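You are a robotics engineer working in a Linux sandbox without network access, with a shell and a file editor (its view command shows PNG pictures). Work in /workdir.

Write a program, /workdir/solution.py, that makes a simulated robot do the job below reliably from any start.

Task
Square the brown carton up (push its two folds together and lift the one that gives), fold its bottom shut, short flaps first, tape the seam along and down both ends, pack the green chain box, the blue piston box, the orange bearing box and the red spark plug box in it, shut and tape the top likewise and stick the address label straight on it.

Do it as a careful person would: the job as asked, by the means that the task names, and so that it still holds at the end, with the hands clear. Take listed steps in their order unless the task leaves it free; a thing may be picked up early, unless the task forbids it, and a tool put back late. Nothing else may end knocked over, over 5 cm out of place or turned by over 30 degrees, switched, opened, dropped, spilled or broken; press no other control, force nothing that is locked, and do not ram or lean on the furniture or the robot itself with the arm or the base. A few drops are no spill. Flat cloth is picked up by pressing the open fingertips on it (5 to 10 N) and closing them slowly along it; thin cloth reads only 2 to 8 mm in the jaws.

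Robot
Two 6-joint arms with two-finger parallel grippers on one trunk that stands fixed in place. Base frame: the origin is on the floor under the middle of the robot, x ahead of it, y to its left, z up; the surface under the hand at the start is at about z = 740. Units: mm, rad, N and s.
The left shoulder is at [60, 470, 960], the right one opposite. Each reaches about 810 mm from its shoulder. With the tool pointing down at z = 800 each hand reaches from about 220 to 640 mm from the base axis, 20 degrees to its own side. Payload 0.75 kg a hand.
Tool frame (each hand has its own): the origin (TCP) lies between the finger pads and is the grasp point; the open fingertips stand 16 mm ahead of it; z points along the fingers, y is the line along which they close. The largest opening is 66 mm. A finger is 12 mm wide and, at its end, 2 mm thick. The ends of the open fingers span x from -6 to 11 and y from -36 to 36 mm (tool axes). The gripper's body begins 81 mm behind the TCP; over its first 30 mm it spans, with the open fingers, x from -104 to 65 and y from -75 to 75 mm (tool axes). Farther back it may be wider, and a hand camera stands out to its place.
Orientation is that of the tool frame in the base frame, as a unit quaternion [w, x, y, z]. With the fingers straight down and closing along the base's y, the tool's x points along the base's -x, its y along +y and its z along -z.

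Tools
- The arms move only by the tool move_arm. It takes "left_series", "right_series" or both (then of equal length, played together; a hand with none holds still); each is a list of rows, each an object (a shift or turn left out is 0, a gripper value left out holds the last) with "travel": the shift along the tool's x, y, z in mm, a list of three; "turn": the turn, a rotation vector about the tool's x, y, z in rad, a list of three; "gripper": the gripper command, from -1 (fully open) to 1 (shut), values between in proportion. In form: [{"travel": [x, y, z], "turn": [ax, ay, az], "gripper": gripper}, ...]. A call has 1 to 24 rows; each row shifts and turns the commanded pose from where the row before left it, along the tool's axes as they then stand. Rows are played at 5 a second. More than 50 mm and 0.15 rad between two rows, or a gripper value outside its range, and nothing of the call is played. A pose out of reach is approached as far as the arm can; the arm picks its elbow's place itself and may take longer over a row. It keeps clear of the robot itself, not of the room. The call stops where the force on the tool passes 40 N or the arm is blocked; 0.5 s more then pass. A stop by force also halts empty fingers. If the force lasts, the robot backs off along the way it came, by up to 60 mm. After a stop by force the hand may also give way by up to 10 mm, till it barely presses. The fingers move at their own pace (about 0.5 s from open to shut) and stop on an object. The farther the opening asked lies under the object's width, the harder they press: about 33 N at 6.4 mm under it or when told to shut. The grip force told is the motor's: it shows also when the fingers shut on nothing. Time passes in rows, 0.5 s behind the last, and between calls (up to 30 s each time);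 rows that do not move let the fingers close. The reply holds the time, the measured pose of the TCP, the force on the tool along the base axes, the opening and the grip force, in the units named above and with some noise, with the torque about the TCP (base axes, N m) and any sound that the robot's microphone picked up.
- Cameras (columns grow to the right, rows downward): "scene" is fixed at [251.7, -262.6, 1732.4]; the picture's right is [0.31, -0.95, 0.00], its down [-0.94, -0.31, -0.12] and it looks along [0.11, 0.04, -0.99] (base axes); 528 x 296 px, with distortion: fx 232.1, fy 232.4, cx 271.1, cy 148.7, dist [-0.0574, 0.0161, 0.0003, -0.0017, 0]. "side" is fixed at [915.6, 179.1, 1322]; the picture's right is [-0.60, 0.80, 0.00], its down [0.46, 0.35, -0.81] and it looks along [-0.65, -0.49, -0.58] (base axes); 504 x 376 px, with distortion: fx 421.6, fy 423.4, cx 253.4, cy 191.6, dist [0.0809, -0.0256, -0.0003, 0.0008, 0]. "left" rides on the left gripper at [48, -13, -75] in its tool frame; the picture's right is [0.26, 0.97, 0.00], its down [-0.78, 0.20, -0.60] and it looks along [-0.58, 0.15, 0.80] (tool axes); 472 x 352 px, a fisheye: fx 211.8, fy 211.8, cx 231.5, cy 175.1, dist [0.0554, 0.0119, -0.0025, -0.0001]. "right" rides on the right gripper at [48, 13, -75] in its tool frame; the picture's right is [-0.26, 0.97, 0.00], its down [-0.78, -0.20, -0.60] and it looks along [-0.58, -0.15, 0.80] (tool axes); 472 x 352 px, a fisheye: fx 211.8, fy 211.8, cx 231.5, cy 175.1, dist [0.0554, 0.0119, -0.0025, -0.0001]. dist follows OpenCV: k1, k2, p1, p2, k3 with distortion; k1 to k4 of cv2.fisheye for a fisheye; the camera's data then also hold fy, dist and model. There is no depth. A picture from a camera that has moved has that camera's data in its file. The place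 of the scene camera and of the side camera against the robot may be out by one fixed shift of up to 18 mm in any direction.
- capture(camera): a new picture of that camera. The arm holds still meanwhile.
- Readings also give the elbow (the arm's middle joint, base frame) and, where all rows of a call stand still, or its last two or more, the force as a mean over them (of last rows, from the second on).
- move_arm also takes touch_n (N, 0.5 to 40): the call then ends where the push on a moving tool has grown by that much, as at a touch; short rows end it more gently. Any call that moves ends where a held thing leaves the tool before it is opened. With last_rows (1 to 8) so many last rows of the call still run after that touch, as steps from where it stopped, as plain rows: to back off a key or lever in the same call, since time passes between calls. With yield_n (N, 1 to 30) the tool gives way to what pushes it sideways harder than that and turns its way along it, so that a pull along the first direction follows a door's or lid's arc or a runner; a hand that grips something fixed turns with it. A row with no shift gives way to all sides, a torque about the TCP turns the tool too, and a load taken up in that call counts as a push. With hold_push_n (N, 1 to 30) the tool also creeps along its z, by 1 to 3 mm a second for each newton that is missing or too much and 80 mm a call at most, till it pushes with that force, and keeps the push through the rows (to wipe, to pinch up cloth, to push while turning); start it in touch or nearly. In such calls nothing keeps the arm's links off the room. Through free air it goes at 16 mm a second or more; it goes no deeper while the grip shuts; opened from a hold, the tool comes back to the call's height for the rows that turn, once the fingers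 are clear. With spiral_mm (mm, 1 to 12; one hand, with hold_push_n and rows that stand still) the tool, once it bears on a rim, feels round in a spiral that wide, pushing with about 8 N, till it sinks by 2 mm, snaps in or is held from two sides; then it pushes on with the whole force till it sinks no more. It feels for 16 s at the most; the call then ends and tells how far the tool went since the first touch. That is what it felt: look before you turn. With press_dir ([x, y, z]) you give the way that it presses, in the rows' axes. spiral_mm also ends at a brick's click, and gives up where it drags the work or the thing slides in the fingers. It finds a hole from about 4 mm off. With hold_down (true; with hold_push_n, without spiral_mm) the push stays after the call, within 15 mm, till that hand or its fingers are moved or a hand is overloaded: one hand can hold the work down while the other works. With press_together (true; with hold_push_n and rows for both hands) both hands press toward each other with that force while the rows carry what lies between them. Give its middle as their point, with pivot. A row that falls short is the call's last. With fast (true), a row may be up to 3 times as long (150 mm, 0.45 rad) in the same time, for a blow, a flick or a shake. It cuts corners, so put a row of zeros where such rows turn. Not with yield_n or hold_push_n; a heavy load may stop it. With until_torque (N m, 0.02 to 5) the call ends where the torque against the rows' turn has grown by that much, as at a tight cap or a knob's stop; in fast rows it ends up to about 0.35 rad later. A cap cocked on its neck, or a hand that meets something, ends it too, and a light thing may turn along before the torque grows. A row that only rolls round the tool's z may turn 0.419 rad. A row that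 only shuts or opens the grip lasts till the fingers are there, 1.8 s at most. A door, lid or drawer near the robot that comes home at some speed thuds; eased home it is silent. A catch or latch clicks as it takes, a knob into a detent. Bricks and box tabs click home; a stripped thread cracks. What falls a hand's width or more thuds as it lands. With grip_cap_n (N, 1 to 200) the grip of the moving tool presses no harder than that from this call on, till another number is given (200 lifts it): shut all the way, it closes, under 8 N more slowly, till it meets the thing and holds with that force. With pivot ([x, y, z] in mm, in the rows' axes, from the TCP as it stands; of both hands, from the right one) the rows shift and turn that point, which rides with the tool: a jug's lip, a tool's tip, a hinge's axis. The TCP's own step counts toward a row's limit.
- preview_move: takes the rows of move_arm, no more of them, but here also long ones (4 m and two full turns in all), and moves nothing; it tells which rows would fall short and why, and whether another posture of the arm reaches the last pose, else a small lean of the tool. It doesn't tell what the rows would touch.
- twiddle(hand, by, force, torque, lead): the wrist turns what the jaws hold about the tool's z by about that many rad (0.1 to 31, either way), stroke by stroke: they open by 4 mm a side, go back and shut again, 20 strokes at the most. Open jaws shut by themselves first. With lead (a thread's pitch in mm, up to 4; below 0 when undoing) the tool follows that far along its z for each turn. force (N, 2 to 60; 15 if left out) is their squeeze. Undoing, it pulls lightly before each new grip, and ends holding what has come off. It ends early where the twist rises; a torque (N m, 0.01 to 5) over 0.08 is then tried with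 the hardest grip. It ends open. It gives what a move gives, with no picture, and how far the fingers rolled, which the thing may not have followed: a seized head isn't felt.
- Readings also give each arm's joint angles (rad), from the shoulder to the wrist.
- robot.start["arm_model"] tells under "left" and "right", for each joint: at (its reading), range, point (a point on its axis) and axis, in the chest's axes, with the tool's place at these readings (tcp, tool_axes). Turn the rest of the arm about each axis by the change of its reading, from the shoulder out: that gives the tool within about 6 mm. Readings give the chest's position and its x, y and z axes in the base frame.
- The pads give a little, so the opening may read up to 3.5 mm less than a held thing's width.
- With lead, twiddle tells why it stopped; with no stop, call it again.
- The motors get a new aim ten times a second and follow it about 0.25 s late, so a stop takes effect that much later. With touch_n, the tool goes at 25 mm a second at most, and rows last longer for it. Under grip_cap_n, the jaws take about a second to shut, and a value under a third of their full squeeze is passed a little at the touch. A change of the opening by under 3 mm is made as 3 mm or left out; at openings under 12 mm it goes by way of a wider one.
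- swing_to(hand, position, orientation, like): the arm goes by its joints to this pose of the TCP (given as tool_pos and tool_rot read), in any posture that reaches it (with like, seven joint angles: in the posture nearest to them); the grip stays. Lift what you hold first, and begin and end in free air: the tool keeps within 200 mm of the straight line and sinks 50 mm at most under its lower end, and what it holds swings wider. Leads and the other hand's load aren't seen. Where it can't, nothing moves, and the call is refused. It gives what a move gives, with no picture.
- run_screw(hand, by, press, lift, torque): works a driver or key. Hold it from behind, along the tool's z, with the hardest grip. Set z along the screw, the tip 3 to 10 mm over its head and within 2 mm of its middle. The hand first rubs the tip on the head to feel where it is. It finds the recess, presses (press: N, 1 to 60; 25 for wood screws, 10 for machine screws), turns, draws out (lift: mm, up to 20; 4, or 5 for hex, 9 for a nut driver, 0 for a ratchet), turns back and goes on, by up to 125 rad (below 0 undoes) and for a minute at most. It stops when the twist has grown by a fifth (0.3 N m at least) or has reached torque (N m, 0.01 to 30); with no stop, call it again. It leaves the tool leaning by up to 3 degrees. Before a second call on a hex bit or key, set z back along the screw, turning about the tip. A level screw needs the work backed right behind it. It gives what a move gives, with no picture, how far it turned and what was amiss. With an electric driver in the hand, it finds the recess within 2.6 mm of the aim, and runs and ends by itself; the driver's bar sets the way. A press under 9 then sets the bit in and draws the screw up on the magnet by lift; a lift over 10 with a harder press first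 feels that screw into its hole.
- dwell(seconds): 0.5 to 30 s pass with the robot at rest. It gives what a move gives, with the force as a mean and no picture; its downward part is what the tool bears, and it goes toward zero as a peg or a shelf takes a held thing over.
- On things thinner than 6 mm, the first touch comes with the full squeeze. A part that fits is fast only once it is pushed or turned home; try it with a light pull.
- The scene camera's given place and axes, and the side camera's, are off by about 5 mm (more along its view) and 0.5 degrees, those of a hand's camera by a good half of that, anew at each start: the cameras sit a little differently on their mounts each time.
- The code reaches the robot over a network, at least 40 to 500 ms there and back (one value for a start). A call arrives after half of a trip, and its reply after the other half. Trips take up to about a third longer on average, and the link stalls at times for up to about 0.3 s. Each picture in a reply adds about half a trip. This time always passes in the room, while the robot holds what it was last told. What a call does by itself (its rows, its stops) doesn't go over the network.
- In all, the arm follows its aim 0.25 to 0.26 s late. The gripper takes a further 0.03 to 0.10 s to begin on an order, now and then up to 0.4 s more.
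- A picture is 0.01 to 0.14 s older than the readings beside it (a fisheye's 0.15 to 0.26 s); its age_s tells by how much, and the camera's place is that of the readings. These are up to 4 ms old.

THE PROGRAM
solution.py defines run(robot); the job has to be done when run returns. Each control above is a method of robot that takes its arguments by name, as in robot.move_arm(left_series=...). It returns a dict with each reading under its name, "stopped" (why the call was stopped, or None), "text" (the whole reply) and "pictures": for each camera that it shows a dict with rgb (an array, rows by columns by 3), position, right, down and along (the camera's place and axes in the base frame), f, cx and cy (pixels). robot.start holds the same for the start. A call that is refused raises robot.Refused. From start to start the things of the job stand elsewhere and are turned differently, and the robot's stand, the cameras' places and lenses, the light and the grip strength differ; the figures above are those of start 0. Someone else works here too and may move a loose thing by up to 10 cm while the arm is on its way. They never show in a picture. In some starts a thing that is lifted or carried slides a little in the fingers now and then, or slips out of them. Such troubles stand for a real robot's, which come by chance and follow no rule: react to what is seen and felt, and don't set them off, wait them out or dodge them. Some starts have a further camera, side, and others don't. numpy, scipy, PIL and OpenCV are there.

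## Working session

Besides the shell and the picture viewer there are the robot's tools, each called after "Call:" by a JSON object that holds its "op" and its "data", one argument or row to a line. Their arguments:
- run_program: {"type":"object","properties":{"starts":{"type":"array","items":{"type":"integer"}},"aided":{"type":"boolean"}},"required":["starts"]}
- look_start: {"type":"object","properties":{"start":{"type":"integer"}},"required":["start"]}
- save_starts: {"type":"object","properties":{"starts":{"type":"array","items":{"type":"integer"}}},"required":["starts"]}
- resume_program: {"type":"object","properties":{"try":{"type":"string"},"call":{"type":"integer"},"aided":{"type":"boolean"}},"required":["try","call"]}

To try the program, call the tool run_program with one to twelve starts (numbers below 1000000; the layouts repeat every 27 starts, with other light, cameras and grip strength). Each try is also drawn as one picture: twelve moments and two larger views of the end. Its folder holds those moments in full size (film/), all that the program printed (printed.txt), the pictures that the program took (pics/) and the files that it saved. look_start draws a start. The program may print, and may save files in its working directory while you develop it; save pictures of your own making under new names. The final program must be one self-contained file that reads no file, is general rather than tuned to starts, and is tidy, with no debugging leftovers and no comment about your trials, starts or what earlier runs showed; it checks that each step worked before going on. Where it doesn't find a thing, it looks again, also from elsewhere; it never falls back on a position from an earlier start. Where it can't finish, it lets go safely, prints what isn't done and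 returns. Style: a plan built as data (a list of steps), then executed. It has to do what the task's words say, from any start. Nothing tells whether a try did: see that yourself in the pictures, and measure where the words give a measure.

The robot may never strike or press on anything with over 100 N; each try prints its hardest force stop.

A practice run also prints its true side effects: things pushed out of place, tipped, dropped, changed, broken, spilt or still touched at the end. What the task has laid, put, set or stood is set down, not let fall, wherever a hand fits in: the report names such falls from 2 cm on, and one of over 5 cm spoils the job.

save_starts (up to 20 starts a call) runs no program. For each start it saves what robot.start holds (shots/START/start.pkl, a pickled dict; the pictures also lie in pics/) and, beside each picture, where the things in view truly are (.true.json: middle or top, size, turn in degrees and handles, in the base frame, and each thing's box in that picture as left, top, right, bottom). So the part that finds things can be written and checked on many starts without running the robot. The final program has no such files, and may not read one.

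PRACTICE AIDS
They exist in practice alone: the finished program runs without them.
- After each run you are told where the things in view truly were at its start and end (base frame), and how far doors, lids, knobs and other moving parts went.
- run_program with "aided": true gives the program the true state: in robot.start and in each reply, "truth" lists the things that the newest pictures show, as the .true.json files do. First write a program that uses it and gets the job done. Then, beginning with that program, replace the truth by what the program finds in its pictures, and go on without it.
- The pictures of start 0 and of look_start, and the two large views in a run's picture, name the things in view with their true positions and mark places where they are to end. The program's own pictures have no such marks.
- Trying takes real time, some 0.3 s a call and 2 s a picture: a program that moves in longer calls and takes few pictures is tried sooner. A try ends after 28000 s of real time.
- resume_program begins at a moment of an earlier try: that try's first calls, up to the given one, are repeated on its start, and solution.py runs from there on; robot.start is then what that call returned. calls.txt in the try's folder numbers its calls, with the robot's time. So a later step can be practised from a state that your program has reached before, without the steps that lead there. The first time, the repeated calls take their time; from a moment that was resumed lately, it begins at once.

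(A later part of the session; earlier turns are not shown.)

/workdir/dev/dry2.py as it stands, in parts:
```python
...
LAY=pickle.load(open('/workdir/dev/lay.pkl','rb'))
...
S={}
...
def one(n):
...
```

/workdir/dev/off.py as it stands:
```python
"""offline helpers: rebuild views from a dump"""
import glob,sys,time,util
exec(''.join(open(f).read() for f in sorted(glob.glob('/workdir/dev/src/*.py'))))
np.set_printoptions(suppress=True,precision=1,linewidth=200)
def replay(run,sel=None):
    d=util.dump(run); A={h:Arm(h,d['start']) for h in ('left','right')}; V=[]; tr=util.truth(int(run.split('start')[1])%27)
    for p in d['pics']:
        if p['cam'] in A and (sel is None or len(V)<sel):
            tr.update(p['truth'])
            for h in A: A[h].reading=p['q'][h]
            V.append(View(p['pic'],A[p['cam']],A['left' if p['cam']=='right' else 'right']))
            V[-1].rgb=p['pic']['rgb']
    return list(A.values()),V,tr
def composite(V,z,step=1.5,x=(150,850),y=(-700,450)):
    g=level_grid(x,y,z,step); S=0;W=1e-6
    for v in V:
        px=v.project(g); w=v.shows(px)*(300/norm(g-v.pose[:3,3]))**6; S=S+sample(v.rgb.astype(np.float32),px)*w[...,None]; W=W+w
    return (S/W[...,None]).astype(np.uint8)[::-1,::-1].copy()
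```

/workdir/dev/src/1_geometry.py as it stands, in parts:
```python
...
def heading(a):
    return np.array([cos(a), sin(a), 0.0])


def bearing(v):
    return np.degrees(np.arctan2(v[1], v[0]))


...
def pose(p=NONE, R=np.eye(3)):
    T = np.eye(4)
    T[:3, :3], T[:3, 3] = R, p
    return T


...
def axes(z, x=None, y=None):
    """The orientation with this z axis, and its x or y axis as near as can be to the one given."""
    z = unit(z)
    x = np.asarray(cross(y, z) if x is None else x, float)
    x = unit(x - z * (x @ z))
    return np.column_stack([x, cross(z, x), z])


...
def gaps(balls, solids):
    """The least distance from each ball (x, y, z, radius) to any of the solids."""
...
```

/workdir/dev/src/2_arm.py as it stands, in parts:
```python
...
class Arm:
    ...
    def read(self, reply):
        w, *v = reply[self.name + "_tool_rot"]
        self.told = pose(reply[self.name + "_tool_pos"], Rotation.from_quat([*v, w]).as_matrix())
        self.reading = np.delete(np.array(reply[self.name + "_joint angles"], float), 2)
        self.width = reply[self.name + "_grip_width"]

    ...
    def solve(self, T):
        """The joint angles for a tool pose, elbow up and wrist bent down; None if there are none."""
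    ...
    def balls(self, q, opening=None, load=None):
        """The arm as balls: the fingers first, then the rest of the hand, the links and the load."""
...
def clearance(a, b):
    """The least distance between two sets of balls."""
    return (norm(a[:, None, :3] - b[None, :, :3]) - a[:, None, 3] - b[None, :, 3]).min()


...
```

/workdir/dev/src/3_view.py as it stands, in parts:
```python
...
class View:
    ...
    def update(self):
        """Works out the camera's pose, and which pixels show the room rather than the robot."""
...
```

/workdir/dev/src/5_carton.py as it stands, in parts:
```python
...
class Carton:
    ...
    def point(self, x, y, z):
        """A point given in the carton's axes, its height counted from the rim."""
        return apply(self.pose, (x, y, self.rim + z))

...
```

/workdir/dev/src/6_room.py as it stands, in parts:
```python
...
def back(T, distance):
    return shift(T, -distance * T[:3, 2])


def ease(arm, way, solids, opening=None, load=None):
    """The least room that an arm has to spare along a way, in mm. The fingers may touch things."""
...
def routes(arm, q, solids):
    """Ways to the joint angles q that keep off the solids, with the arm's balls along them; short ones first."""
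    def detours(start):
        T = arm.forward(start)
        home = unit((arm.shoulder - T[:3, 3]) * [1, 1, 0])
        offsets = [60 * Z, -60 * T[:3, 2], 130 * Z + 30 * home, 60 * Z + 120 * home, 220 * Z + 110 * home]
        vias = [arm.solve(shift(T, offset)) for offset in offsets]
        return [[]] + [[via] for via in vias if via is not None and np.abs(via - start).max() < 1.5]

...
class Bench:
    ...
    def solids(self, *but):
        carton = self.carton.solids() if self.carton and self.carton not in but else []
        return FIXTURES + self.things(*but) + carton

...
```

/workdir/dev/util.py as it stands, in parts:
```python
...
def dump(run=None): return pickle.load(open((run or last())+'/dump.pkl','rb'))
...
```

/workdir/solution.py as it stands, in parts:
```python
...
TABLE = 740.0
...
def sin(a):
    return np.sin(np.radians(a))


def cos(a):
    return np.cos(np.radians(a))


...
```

```bash
cd /workdir; python - <<'E'
import re
p='dev/src/6_room.py'; s=open(p).read()
s=s.replace("offsets = [60 * Z, -60 * T[:3, 2], 130 * Z + 30 * home, 60 * Z + 120 * home, 220 * Z + 110 * home]",
"offsets = [60 * Z, -60 * T[:3, 2], 130 * Z + 30 * home, 165 * Z, 60 * Z + 120 * home, 220 * Z + 110 * home]")
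open(p,'w').write(s)
E
cd dev; export OMP_NUM_THREADS=1; time python dry2.py "[19,13,8,0]"; cat l; cat util.py | head -60; cat mklay.py
```

```text
19 e225 826s/5s arms 5 bend it past square | room 2 square the carton up right | {} flat [405. -80.] -90>[405. -80.] -90 pack:o>[385 -60] pack:b>[385 -40] pack:g>[385 -60] pack:r>[385 -40]
13 e183 750s/6s arms 5 bend it past square | room 8 stand it on its top flaps right | {} clea:b>[470  20] flat [ 347. -207.] -85>[ 347. -207.] -85 pack:o>[390 -60] pack:b>[390 -60] FAIL stick the address label on: there is no room or reach to take the label @['sense = best((1, -1), room, what="take the label")']
8 e279 484s/5s arms 5 bend it past square | room 8 stand it on its top flaps right | {} flat [455. -80.] -90>[435. -60.] -90 pack:o>[379 -40] pack:b>[379 -60] FAIL pack the blue piston box: there is no free way for the arm @['bench.travel({arm: above})']
0 e177 902s/17s arms 5 bend it past square | room 3 turn the carton upright left | {'pack the blue piston boxr': 4} clea:o>[410  20] clea:g>[250  60] clea:b>[530 -40] flat [ 280. -274.] -72>[ 319. -231.] -88 pack:o>[390 -40] pack:b>[390 -40] pack:r>[390 -60]
#!/bin/bash
d=${2:-$(ls -d /workdir/runs/* | tail -1)}; echo $d; tail -n ${1:-60} $d/log.txt | cut -c1-220; date +%T
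import pickle, json, numpy as np, cv2
from PIL import Image
def load(n): return pickle.load(open(f'/workdir/shots/{n}/start.pkl','rb'))
def truth(n):
    import glob
    d={}
    for f in glob.glob(f'/workdir/shots/{n}/pics/*.true.json'):
        for t in json.load(open(f))['things']: d.setdefault(t['name'],t)
    return d
def save(name,img,s=1):
    if s!=1: img=cv2.resize(img,None,fx=s,fy=s,interpolation=cv2.INTER_CUBIC)
    Image.fromarray(img).save('/workdir/v/'+name+'.png')
def grid(imgs,cols):
    h=max(i.shape[0] for i in imgs); w=max(i.shape[1] for i in imgs)
    rows=(len(imgs)+cols-1)//cols
    G=np.zeros((rows*h,cols*w,3),np.uint8)
    for k,i in enumerate(imgs):
        G[k//cols*h:k//cols*h+i.shape[0],k%cols*w:k%cols*w+i.shape[1]]=i
    return G
import glob,sys
def last(): return sorted(glob.glob('/workdir/runs/*'))[-1]
def dump(run=None): return pickle.load(open((run or last())+'/dump.pkl','rb'))
def show(name='a',cols=3,s=1,sel=None,run=None,cam=None,crop=None,flip=False):
    P=dump(run)['pics']; idx=[i for i in (range(len(P)) if sel is None else sel) if cam is None or P[i]['cam'] in cam]
    ims=[]
    for i in idx:
        im=P[i]['pic']['rgb'].copy()
        if flip and P[i]['cam'] in ('left','right'): im=im[::-1,::-1].copy()
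        if crop: im=im[crop[1]:crop[3],crop[0]:crop[2]].copy()
        if s!=1: im=cv2.resize(im,None,fx=s,fy=s,interpolation=cv2.INTER_CUBIC if s>1 else cv2.INTER_AREA)
        cv2.putText(im,'%d %s'%(i,P[i]['name']),(3,14),0,0.5,(255,255,0),1); ims.append(im)
    save(name,grid(ims,cols))
from off import *
import pickle
class SV(View):
    def __init__(s,p):
        s.pose=camera_pose(p); s.eye=s.pose[:3,3]; s.p=p
        logs=np.log(cv2.GaussianBlur(np.asarray(p['rgb'],np.float32),(0,0),0.5)+8)
        s.tones=np.dstack([logs[...,0]-logs[...,1],logs[...,2]-logs[...,1],logs.mean(2)]); s.known={}
        s.free=np.full(logs.shape[:2],255,np.uint8); s.arm=type('A',(),{})()
        t=sample(s.tones,s.project(level_grid((370,560),(-600,300),TABLE,8))).reshape(-1,3); s.arm.table_tones=np.median(t[t[:,0]>.1],0)
    def project(s,P):
        Q=(P-s.eye)@s.pose[:3,:3]; m=Q[...,:2]/Q[...,2:]; r=(m*m).sum(-1,keepdims=True); k=s.p['dist']
        return m*(1+k[0]*r+k[1]*r*r)*[s.p['f'],s.p['fy']]+[s.p['cx'],s.p['cy']]
L={}
for n in range(27):
    v=SV(util.load(n)['pictures']['scene']); tr=util.truth(n); d={}
    for r in glob.glob('../runs/048*'):
        if int(r.split('start')[1])%27==n:
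            for p in util.dump(r)['pics']: tr.update(p['truth'])
    T=lambda t,dy=0:on_table(*t['centre'][:2],t['yaw']+dy)
    for k in BOXES: d[k]=T(tr[k])
    man={6:(432,-205,-100),11:(478,-150,-100),12:(425,-150,-110),21:(440,-150,-90)}
    d['flat carton']=T(tr['brown carton']) if 'brown carton' in tr else on_table(*man[n])
    for th,k,dy in((tape_gun(),'red tape gun',0),(address_label(),'address label',90)):
        if k in tr: d[th.name]=T(tr[k],dy)
        else:
            th.least=-9; th.edged=None
            if k=='red tape gun': th.haunt=((350,560),(-600,-420)); th.turns=np.arange(-20,21,5)
            th.find([v]); d[th.name]=th.pose
    p=poster(); p.least=-9; p.find([v]); d['leaflet']=p.pose
    g=level_grid((150,460),(-300,400),TABLE,3); f=np.percentile(from_above([v],['foreign'],g)['foreign']*0+np.clip(sample(v.looks('foreign'),v.project(g)),0,1),25,axis=1)
    d['edge']=g[np.argmax(np.cumsum(f-.5)),0,0]; L[n]=d
    print(n,d['edge'],*['%s %s %.0f'%(k[:3],d[k][:2,3].round(),bearing(d[k][:3,0])) for k in ('tape gun','address label','leaflet')])
pickle.dump(L,open('lay.pkl','wb'))
real	0m23.430s
user	0m33.233s
sys	0m0.114s
```

```bash
cd /workdir/dev; export OMP_NUM_THREADS=1; cat > t5.py <<'E'
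from dry2 import *
import dry2
one(8)
b=S['b']; arm=b.right
print(arm.goal, b.carton.pose, b.carton.long,b.carton.short)
box=b.boxes['blue piston box']
c=b.carton
T=c.pose@pose((-14,0,8+30+3)+6*heading(180),axes(-Z,x=heading(180)))
above=pose((*T[:2,3],TABLE+185+30),T[:3,:3]); q=arm.solve(above); print(q,arm.aim)
print(len(list(routes(arm,q,b.solids()))))
print(gaps(arm.balls(arm.aim),b.solids()).min(),gaps(arm.balls(q),b.solids()).min(), clearance(arm.balls(q),b.left.balls(b.left.aim)))
one(13)
b=S['b']; left=b.left; label=b.label; carton=b.carton
def pinch(slope, sense):
    return pose((-52, 0, 77), axes(X * cos(slope) - Z * sin(slope), y=sense * Z))
def laying(sense, x, z):
    return pose(carton.point(x, 0, z), axes(-carton.along * cos(20) - Z * sin(20), y=sense * Z))
print(label.pose)
for sense in (1,-1):
    T = label.pose @ pinch(30, sense)
    print([ (left.solve(P), ease(left,P,b.solids(label,carton),24)) for P in (back(T,90),T,laying(sense, 50, 80), laying(sense, 50, 12))])
E
python t5.py
```

```text
8 e279 484s/5s arms 5 bend it past square | room 8 stand it on its top flaps right | {} flat [455. -80.] -90>[435. -60.] -90 pack:o>[379 -40] pack:b>[379 -60] FAIL pack the blue piston box: there is no free way for the arm @['bench.travel({arm: above})']
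[[  0.   -1.    0.  379.1]
 [ -1.   -0.    0.  -66. ]
 [ -0.   -0.   -1.  832. ]
 [  0.    0.    0.    1. ]] [[  -0.9   -0.5    0.   360. ]
 [   0.5   -0.9    0.  -260. ]
 [   0.     0.     1.   740. ]
 [   0.     0.     0.     1. ]] -40 0.0
[ 0.6  0.1  1.8  0.   1.2 -2.1] [ 0.9  0.7  1.3  0.   1.2 -0.7]
0
7.477309390335041 63.83315488913769 460.64165077514343
13 e183 750s/6s arms 5 bend it past square | room 8 stand it on its top flaps right | {} clea:b>[470  20] flat [ 347. -207.] -85>[ 347. -207.] -85 pack:o>[390 -60] pack:b>[390 -60] FAIL stick the address label on: there is no room or reach to take the label @['sense = best((1, -1), room, what="take the label")']
[[  0.9  -0.4   0.  551. ]
 [  0.4   0.9   0.   91. ]
 [  0.    0.    1.  740. ]
 [  0.    0.    0.    1. ]]
[(array([ 1.2,  0.9,  1.1, -1.1,  1.4,  0.4]), np.float64(41.30924767957406)), (array([ 1. ,  1. ,  1. , -1.1,  1.2,  0.4]), np.float64(26.397616409519166)), (array([ 1.3,  0.7,  1.5, -1.7,  0.7,  0.5]), np.float64(77.60706395577171)), (array([ 1.3,  0.8,  1.5, -1.9,  0.8,  0.7]), np.float64(44.406578407447455))]
[(array([ 1.2,  0.9,  1.1, -1.1,  1.4, -2.8]), np.float64(41.30924767957406)), (array([ 1. ,  1. ,  1. , -1.1,  1.2, -2.8]), np.float64(26.397616409519166)), (array([ 1.3,  0.7,  1.5, -1.7,  0.7, -2.6]), np.float64(66.81102959276129)), (array([ 1.3,  0.8,  1.5, -1.9,  0.8, -2.4]), np.float64(46.418854139673755))]
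```

```bash
cd /workdir/dev; export OMP_NUM_THREADS=1; cat > t5.py <<'E'
from dry2 import *
import dry2
one(13)
b=S['b']; left=b.left; label=b.label; carton=b.carton
def pinch(slope, sense):
    return pose((-52, 0, 77), axes(X * cos(slope) - Z * sin(slope), y=sense * Z))
def laying(sense, x, z):
    return pose(carton.point(x, 0, z), axes(-carton.along * cos(20) - Z * sin(20), y=sense * Z))
print(carton)
for sense in (1,-1):
    T = label.pose @ pinch(30, sense)
    print([ (ease(left,P,b.solids(label),24)) for P in (back(T,90),T)],[ease(left,P,b.solids(carton),0) for P in (laying(sense, 50, 80), laying(sense, 50, 12))])
    B=left.balls(left.solve(laying(sense,50,12)),0); g=gaps(B,b.solids(carton)); print(B[g.argmin()],g.min(),g.argmin())
for n in range(27): L=LAY[n]; print(n,L['edge'],*['%s %s %.0f'%(k[:3],L[k][:2,3].round().astype(int),bearing(L[k][:3,0])) for k in L if k!='edge'])
E
python t5.py
```

```text
13 e183 750s/6s arms 5 bend it past square | room 8 stand it on its top flaps right | {} clea:b>[470  20] flat [ 347. -207.] -85>[ 347. -207.] -85 pack:o>[390 -60] pack:b>[390 -60] FAIL stick the address label on: there is no room or reach to take the label @['sense = best((1, -1), room, what="take the label")']
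Carton(pose=array([[  -0.9,   -0.5,    0. ,  385. ],
       [   0.5,   -0.9,    0. , -110. ],
       [   0. ,    0. ,    1. ,  740. ],
       [   0. ,    0. ,    0. ,    1. ]]), shear=90, rim=100.0, short=90, long=90)
[np.float64(-3.693575034782384), np.float64(7.705855662205156)] [np.float64(77.60706395577171), np.float64(44.406578407447455)]
[ 211.2 -104.3  889.6   24. ] 44.406578407447455 31
[np.float64(-3.693575034782384), np.float64(23.685304498978425)] [np.float64(66.81102959276129), np.float64(46.418854139673755)]
[207.4  -7.5 908.4  36. ] 46.418854139673755 34
0 177.0 gre [245 -29] -61 blu [466 -80] 96 ora [401  -2] -92 red [345  84] 143 fla [ 280 -274] -72 tap [ 434 -552] 16 add [507  70] 5 lea [ 655 -242] -3
1 204.0 gre [339 -14] -162 blu [274 125] 50 ora [533 -33] 68 red [384 149] 16 fla [ 442 -186] -87 tap [ 399 -571] 5 add [504 108] 10 lea [ 650 -108] -3
2 168.0 gre [248 106] -104 blu [352 106] 114 ora [366 209] 121 red [285 255] -58 fla [409 -61] -75 tap [ 433 -440] 4 add [481 237] -8 lea [570 -60] 3
3 279.0 gre [390  91] 84 blu [445 259] 11 ora [556  40] -14 red [515 151] 22 fla [ 539 -138] -88 tap [ 504 -480] 24 add [633 219] 26 lea [ 745 -185] -3
4 228.0 gre [344 140] 165 blu [469  92] 14 ora [475 178] -49 red [280 237] 172 fla [ 347 -107] 1 tap [ 474 -551] -1 add [594 176] 8 lea [ 632 -192] 3
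5 165.0 gre [531 -23] -50 blu [347  45] -44 ora [417 179] -52 red [260 146] -18 fla [ 363 -151] -62 tap [ 415 -570] 10 add [515 170] -12 lea [ 655 -255] 3
6 222.0 gre [287   0] 91 blu [419  93] 97 ora [573  -6] -157 red [480  19] -170 fla [ 432 -205] -100 tap [ 425 -558] 10 add [551 175] 0 lea [ 662 -208] 9
7 225.0 gre [433 190] 147 blu [555 126] 178 ora [551 -33] 180 red [296 289] -4 fla [353  -1] -95 tap [ 454 -476] 16 add [571 251] 4 lea [ 710 -190] -3
8 279.0 gre [367 149] 87 blu [483 237] 4 ora [543 110] 151 red [355 273] 38 fla [455 -80] -90 tap [ 488 -438] 10 add [600 220] 0 lea [ 725 -138] 0
9 174.0 gre [273 279] -160 blu [323 126] -42 ora [402 276] 36 red [497  21] 75 fla [315 -96] -75 tap [ 430 -445] 10 add [506 246] -16 lea [ 645 -132] -9
10 285.0 gre [421  34] 19 blu [419 136] 33 ora [416 222] -107 red [576  35] 40 fla [ 476 -172] -59 tap [ 534 -491] 11 add [570 171] 14 lea [ 738 -275] 0
11 279.0 gre [350  39] 82 blu [454 126] 172 ora [538  65] -113 red [370 215] 50 fla [ 478 -150] -100 tap [ 528 -485] 20 add [611 227] 2 lea [ 740 -250] 6
12 150.0 gre [323  81] 140 blu [467  42] 113 ora [603  45] 59 red [365 210] 167 fla [ 425 -150] -110 tap [ 466 -514] 3 add [572 182] -5 lea [ 692 -152] 6
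13 183.0 gre [271  79] -117 blu [479 -33] -19 ora [372  72] 60 red [246 -31] -23 fla [ 347 -207] -85 tap [ 460 -590] 0 add [551  91] 25 lea [ 615 -225] 3
14 183.0 gre [253 126] -119 blu [385 136] -104 ora [500  59] -179 red [354 226] 163 fla [349 -76] -77 tap [ 420 -435] -5 add [562 207] 9 lea [ 602 -120] 0
15 165.0 gre [323  51] 172 blu [452  30] -86 ora [259 130] -138 red [334 199] 105 fla [ 373 -144] -78 tap [ 428 -500] -5 add [566 131] -32 lea [ 545 -190] 0
16 186.0 gre [281 119] -61 blu [428  38] 37 ora [525 -60] 25 red [384 124] 167 fla [ 318 -179] -86 tap [ 365 -498] 15 add [518 182] 1 lea [ 608 -105] -6
17 195.0 gre [335 183] -88 blu [240 221] 134 ora [467  89] 59 red [412 222] 71 fla [349 -74] -92 tap [ 428 -455] 10 add [543 214] 6 lea [572 -88] -6
18 177.0 gre [332  32] -159 blu [459  20] -36 ora [ 537 -125] 163 red [389 140] -74 fla [ 371 -188] -87 tap [ 442 -585] 0 add [509 147] 7 lea [ 620 -202] 0
19 225.0 gre [299  87] -84 blu [319 219] 156 ora [482 279] -90 red [361 304] 171 fla [405 -80] -90 tap [ 438 -448] 10 add [550 220] 0 lea [ 675 -148] 0
20 342.0 gre [430 156] 2 blu [492  70] 114 ora [518 161] 171 red [372  45] 121 fla [ 525 -177] -94 tap [ 546 -576] 14 add [654  87] 27 lea [ 715 -250] 12
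21 273.0 gre [401  41] 91 blu [482 100] -101 ora [505 195] 14 red [324 232] -60 fla [ 440 -150] -90 tap [ 489 -506] 10 add [600 170] 0 lea [ 730 -215] 0
22 225.0 gre [348  48] 160 blu [ 324 -121] -46 ora [466 146] 2 red [289 148] 94 fla [ 532 -206] -93 tap [ 485 -519] -9 add [604  87] -11 lea [ 695 -295] 0
23 273.0 gre [316  71] -82 blu [523  81] 95 ora [447 225] -146 red [367 221] -100 fla [ 482 -108] -80 tap [ 488 -502] 10 add [600 170] 0 lea [ 725 -202] 0
24 171.0 gre [399  67] 143 blu [547 -77] -26 ora [309 189] -138 red [251  56] 164 fla [ 352 -146] -78 tap [ 418 -452] 5 add [529 187] 0 lea [ 652 -175] -3
25 201.0 gre [268  -5] -74 blu [414  -1] 178 ora [369 115] -4 red [241  91] 169 fla [ 448 -173] -91 tap [ 375 -517] 10 add [546  88] -22 lea [ 625 -240] -12
26 195.0 gre [253 127] 101 blu [457  97] -11 ora [370 108] -134 red [354 262] -1 fla [409 -66] -95 tap [ 452 -480] -10 add [537 254] -29 lea [ 645 -110] 12
```

```bash
cd /workdir/dev; python - <<'E'
import util,json
d=util.dump('/workdir/runs/046_start19')
for p in d['pics'][-3:]:
    print(p['cam'],json.dumps(p['truth'])[:1500])
E
tail -3 ../runs/046_start19/calls.txt; head -3 ../runs/046_start19/log.txt;  ls ../runs/046_start19 ../runs/046_start19/film; cat ../runs/046_start19/printed.txt | tail -20; cat off.py
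```

```text
side {"brown carton": {"name": "brown carton", "centre": [292.0, -134.0, 861.0], "size": [200.0, 101.0, 4.0], "yaw": -37.0, "tilt": 90, "foot_top_z": [811.0, 912.0]}, "green chain box": {"name": "green chain box", "centre": [299.0, 87.0, 751.0], "size": [90.0, 50.0, 22.0], "yaw": -84.0, "tilt": 0, "foot_top_z": [740.0, 762.0]}, "brown carton inside": {"name": "brown carton inside", "top": [336.0, -77.0, 906.0], "size": [188.0, 128.0], "yaw": -37.0}, "blue piston box": {"name": "blue piston box", "centre": [319.0, 219.0, 761.0], "size": [54.0, 54.0, 42.0], "yaw": 156.0, "tilt": 0, "foot_top_z": [740.0, 782.0]}, "orange bearing box": {"name": "orange bearing box", "centre": [482.0, 279.0, 750.0], "size": [46.0, 46.0, 20.0], "yaw": -90.0, "tilt": 0, "foot_top_z": [740.0, 760.0]}, "red spark plug box": {"name": "red spark plug box", "centre": [361.0, 304.0, 752.0], "size": [85.0, 24.0, 24.0], "yaw": 171.0, "tilt": 0, "foot_top_z": [740.0, 764.0]}, "address label": {"name": "address label", "centre": [334.0, -80.0, 914.0], "size": [76.0, 114.0, 0.0], "yaw": -127.0, "tilt": 0, "foot_top_z": [914.0, 914.0]}, "brown carton front bottom flap": {"name": "brown carton front bottom flap", "centre": [314.0, -106.0, 912.0], "handles": [[305.0, -64.0, 912.0]], "moves": "turns", "axis": [-0.79, 0.61, 0.0], "pivot": [292.0, -134.0, 912.0], "now": 90.2, "shut_open": [90.0, 0.0]}, "brown carton right bottom flap": {"name": "brown carton right bottom flap", "centre": [389.0, -117.0, 908.0], "handles"
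scene {"brown carton": {"name": "brown carton", "centre": [292.0, -134.0, 861.0], "size": [200.0, 101.0, 4.0], "yaw": -37.0, "tilt": 90, "foot_top_z": [811.0, 912.0]}, "green chain box": {"name": "green chain box", "centre": [299.0, 87.0, 751.0], "size": [90.0, 50.0, 22.0], "yaw": -84.0, "tilt": 0, "foot_top_z": [740.0, 762.0]}, "brown carton inside": {"name": "brown carton inside", "top": [336.0, -77.0, 906.0], "size": [188.0, 128.0], "yaw": -37.0}, "blue piston box": {"name": "blue piston box", "centre": [319.0, 219.0, 761.0], "size": [54.0, 54.0, 42.0], "yaw": 156.0, "tilt": 0, "foot_top_z": [740.0, 782.0]}, "orange bearing box": {"name": "orange bearing box", "centre": [482.0, 279.0, 750.0], "size": [46.0, 46.0, 20.0], "yaw": -90.0, "tilt": 0, "foot_top_z": [740.0, 760.0]}, "red spark plug box": {"name": "red spark plug box", "centre": [361.0, 304.0, 752.0], "size": [85.0, 24.0, 24.0], "yaw": 171.0, "tilt": 0, "foot_top_z": [740.0, 764.0]}, "address label": {"name": "address label", "centre": [334.0, -80.0, 914.0], "size": [76.0, 114.0, 0.0], "yaw": -127.0, "tilt": 0, "foot_top_z": [914.0, 914.0]}, "brown carton front bottom flap": {"name": "brown carton front bottom flap", "centre": [314.0, -106.0, 912.0], "handles": [[305.0, -64.0, 912.0]], "moves": "turns", "axis": [-0.79, 0.61, 0.0], "pivot": [292.0, -134.0, 912.0], "now": 90.2, "shut_open": [90.0, 0.0]}, "brown carton right bottom flap": {"name": "brown carton right bottom flap", "centre": [389.0, -117.0, 908.0], "handles"
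right {"brown carton": {"name": "brown carton", "centre": [292.0, -134.0, 861.0], "size": [200.0, 101.0, 4.0], "yaw": -37.0, "tilt": 90, "foot_top_z": [811.0, 912.0]}, "green chain box": {"name": "green chain box", "centre": [299.0, 87.0, 751.0], "size": [90.0, 50.0, 22.0], "yaw": -84.0, "tilt": 0, "foot_top_z": [740.0, 762.0]}, "brown carton inside": {"name": "brown carton inside", "top": [336.0, -77.0, 906.0], "size": [188.0, 128.0], "yaw": -37.0}, "blue piston box": {"name": "blue piston box", "centre": [319.0, 219.0, 761.0], "size": [54.0, 54.0, 42.0], "yaw": 156.0, "tilt": 0, "foot_top_z": [740.0, 782.0]}, "orange bearing box": {"name": "orange bearing box", "centre": [482.0, 279.0, 750.0], "size": [46.0, 46.0, 20.0], "yaw": -90.0, "tilt": 0, "foot_top_z": [740.0, 760.0]}, "red spark plug box": {"name": "red spark plug box", "centre": [361.0, 304.0, 752.0], "size": [85.0, 24.0, 24.0], "yaw": 171.0, "tilt": 0, "foot_top_z": [740.0, 764.0]}, "address label": {"name": "address label", "centre": [334.0, -80.0, 914.0], "size": [76.0, 114.0, 0.0], "yaw": -127.0, "tilt": 0, "foot_top_z": [914.0, 914.0]}, "brown carton right bottom flap": {"name": "brown carton right bottom flap", "centre": [389.0, -117.0, 908.0], "handles": [[354.0, -118.0, 908.0]], "moves": "turns", "axis": [-0.61, -0.79, 0.0], "pivot": [417.0, -139.0, 908.0], "now": 89.9, "shut_open": [90.0, 0.0]}, "brown carton front bottom flap": {"name": "brown carton front bottom flap", "centre": [314.0, -106.0, 912.0], "handle
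258 500.1 s capture
259 505.6 s move_arm
260 506.1 s capture
   pic0  BB:90 BT:0 BW:90 FB:90 LB:90 LT:0 LW:89 RB:90 | carton [350, -178, 861] y-37.0 t90 | inside [394, -121, 906] y-37.0 tNone | gun [433, -458, 769] y10.0 t0
[(np.float64(0.5585319886964197), 1), (np.float64(0.2928010318889141), -1)]
#198 410s/13 swing L tip [366 295 845] e[-1  2 -3] F[2 0 2] w24.0
../runs/046_start19:
calls.txt
dump.pkl
film
film.png
log.txt
pics
printed.txt
solution.py

../runs/046_start19/film:
00_401s.png
01_404s.png
02_424s.png
03_428s.png
04_432s.png
05_441s.png
06_462s.png
07_466s.png
08_470s.png
09_483s.png
10_500s.png
11_507s.png
"""offline helpers: rebuild views from a dump"""
import glob,sys,time,util
exec(''.join(open(f).read() for f in sorted(glob.glob('/workdir/dev/src/*.py'))))
np.set_printoptions(suppress=True,precision=1,linewidth=200)
def replay(run,sel=None):
    d=util.dump(run); A={h:Arm(h,d['start']) for h in ('left','right')}; V=[]; tr=util.truth(int(run.split('start')[1])%27)
    for p in d['pics']:
        if p['cam'] in A and (sel is None or len(V)<sel):
            tr.update(p['truth'])
            for h in A: A[h].reading=p['q'][h]
            V.append(View(p['pic'],A[p['cam']],A['left' if p['cam']=='right' else 'right']))
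            V[-1].rgb=p['pic']['rgb']
    return list(A.values()),V,tr
def composite(V,z,step=1.5,x=(150,850),y=(-700,450)):
    g=level_grid(x,y,z,step); S=0;W=1e-6
    for v in V:
        px=v.project(g); w=v.shows(px)*(300/norm(g-v.pose[:3,3]))**6; S=S+sample(v.rgb.astype(np.float32),px)*w[...,None]; W=W+w
    return (S/W[...,None]).astype(np.uint8)[::-1,::-1].copy()
```

```bash
cd /workdir/dev; grep -n "def " bot.py; grep -n -A16 "def tr\b\|def state\|def carton" bot.py | head -60; python - <<'E'
import util,json
d=util.dump('/workdir/runs/046_start19')
T={}
for p in d['pics']: T.update(p['truth'])
for k,v in T.items(): print(k,{a:b for a,b in v.items() if a not in('name','handles')})
E
```

```text
6:def sag(hand,q):
11:def tip(p,z,x=None,y=None):
13:def margin(h,path,q,off=0):
24:def best(h,path,off=0):
28:    def __init__(s,robot,start=None,resume=None):
40:    def take(s,r):
43:    def keep(s):
46:    def dump(s): pickle.dump(dict(hist=s.hist,pics=s.pics,states=s.states,rec=s.rec),open('dump.pkl','wb'))
47:    def at(s,h): return fk(h,s.q[h]+s.offs[h])
48:    def goal(s,h): return fk(h,s.aim[h])
49:    def solve(s,h,T,near):
53:    def order(s,h,q,sign,push):
58:    def report(s,what,hands):
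65:    def swing(s,h,T,ahead=(),**kw):
70:    def move(s,left=None,right=None,grip=None,push=None,step=30.,turn=0.11,hold=0,name='move',ramp=3,**kw):
107:    def by(s,h,d,**kw): return s.move(**{h:shift(s.goal(h),d)},**kw)
108:    def state(s,cam='scene',name=''):
115:def runner(go,**kw):
116:    def run(robot):
123:def gunpose(t):
127:def gunat(p,travel,psi):
130:def about(c,R): return pose(c,R)@pose(-np.asarray(c,float))
131:def rim(b,near=150,z=908):
138:def stroke(b,K,axis,ks,force=0,swing=False,opening=60):
150:def roller(b,K):
108:    def state(s,cam='scene',name=''):
109-        s.cap(cam,name); t=s.fresh
110-        ab=lambda k:''.join(w[0] for w in k.split()[2:] if w!='flap').upper()
111-        o=['%s:%d'%(ab(k),v['now']) for k,v in sorted(t.items()) if 'now' in v]
112-        for k in ('brown carton','brown carton inside','red tape gun'):
113-            if k in t: o.append('| %s %s y%s t%s'%(k.split()[-1],[int(x) for x in t[k].get('centre',t[k].get('top'))],t[k].get('yaw'),t[k].get('tilt')))
114-        s.log('   pic%d'%(len(s.pics)-1),name,*o)
115-def runner(go,**kw):
116-    def run(robot):
117-        import traceback
118-        b=Bot2(robot,**kw)
119-        try: go(b)
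120-        except Exception: b.log(traceback.format_exc()[-200:])
121-        b.dump()
122-    return run
123-def gunpose(t):
124-    c=np.array(t['centre']); h=np.array(t['handles'][0]); yaw=D(t['yaw']); tilt=D(t['tilt'])
brown carton {'centre': [292.0, -134.0, 861.0], 'size': [200.0, 101.0, 4.0], 'yaw': -37.0, 'tilt': 90, 'foot_top_z': [811.0, 912.0]}
green chain box {'centre': [299.0, 87.0, 751.0], 'size': [90.0, 50.0, 22.0], 'yaw': -84.0, 'tilt': 0, 'foot_top_z': [740.0, 762.0]}
brown carton inside {'top': [336.0, -77.0, 906.0], 'size': [188.0, 128.0], 'yaw': -37.0}
blue piston box {'centre': [319.0, 219.0, 761.0], 'size': [54.0, 54.0, 42.0], 'yaw': 156.0, 'tilt': 0, 'foot_top_z': [740.0, 782.0]}
orange bearing box {'centre': [482.0, 279.0, 750.0], 'size': [46.0, 46.0, 20.0], 'yaw': -90.0, 'tilt': 0, 'foot_top_z': [740.0, 760.0]}
red spark plug box {'centre': [361.0, 304.0, 752.0], 'size': [85.0, 24.0, 24.0], 'yaw': 171.0, 'tilt': 0, 'foot_top_z': [740.0, 764.0]}
address label {'centre': [334.0, -80.0, 914.0], 'size': [76.0, 114.0, 0.0], 'yaw': -127.0, 'tilt': 0, 'foot_top_z': [914.0, 914.0]}
brown carton left wall {'centre': [255.0, -15.0, 861.0], 'moves': 'turns', 'axis': [0.0, 0.0, 1.0], 'pivot': [300.0, 39.0, 861.0], 'now': 89.6, 'shut_open': [90.0, 0.0]}
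brown carton left bottom flap {'centre': [284.0, -37.0, 908.0], 'moves': 'turns', 'axis': [0.61, 0.79, 0.0], 'pivot': [255.0, -15.0, 908.0], 'now': 89.9, 'shut_open': [90.0, 0.0]}
red tape gun {'centre': [433.0, -458.0, 769.0], 'size': [307.0, 125.0, 58.0], 'yaw': 10.0, 'tilt': 0, 'foot_top_z': [740.0, 798.0]}
brown carton back bottom flap {'centre': [358.0, -48.0, 912.0], 'moves': 'turns', 'axis': [0.79, -0.61, 0.0], 'pivot': [380.0, -20.0, 912.0], 'now': 90.2, 'shut_open': [90.0, 0.0]}
brown carton back wall {'centre': [380.0, -20.0, 861.0], 'moves': 'turns', 'axis': [0.0, 0.0, 1.0], 'pivot': [458.0, -82.0, 861.0], 'now': 90.4, 'shut_open': [90.0, 0.0]}
brown carton left top flap {'centre': [255.0, -15.0, 779.0], 'moves': 'turns', 'axis': [-0.61, -0.79, 0.0], 'pivot': [255.0, -15.0, 815.0], 'now': -0.4, 'shut_open': [90.0, 0.0]}
brown carton front bottom flap {'centre': [314.0, -106.0, 912.0], 'moves': 'turns', 'axis': [-0.79, 0.61, 0.0], 'pivot': [292.0, -134.0, 912.0], 'now': 90.2, 'shut_open': [90.0, 0.0]}
brown carton back top flap {'centre': [380.0, -20.0, 775.0], 'moves': 'turns', 'axis': [-0.79, 0.61, 0.0], 'pivot': [380.0, -20.0, 811.0], 'now': 0.6, 'shut_open': [90.0, 0.0]}
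brown carton right bottom flap {'centre': [389.0, -117.0, 908.0], 'moves': 'turns', 'axis': [-0.61, -0.79, 0.0], 'pivot': [417.0, -139.0, 908.0], 'now': 89.9, 'shut_open': [90.0, 0.0]}
label feeder {'centre': [576.0, 220.0, 777.0], 'size': [120.0, 118.0, 75.0], 'yaw': -90.0, 'tilt': 0, 'foot_top_z': [740.0, 815.0]}
white linen tray {'centre': [385.0, 510.0, 760.0], 'size': [340.0, 220.0, 40.0], 'yaw': -90.0, 'tilt': 0, 'foot_top_z': [740.0, 780.0]}
brown carton right wall {'centre': [417.0, -139.0, 861.0], 'moves': 'turns', 'axis': [0.0, 0.0, 1.0], 'pivot': [373.0, -193.0, 861.0], 'now': 89.6, 'shut_open': [90.0, 0.0]}
brown carton front top flap {'centre': [293.0, -133.0, 775.0], 'moves': 'turns', 'axis': [0.79, -0.61, 0.0], 'pivot': [292.0, -134.0, 811.0], 'now': 1.1, 'shut_open': [90.0, 0.0]}
brown carton right top flap {'centre': [418.0, -139.0, 779.0], 'moves': 'turns', 'axis': [0.61, 0.79, 0.0], 'pivot': [417.0, -139.0, 815.0], 'now': -1.1, 'shut_open': [90.0, 0.0]}
```

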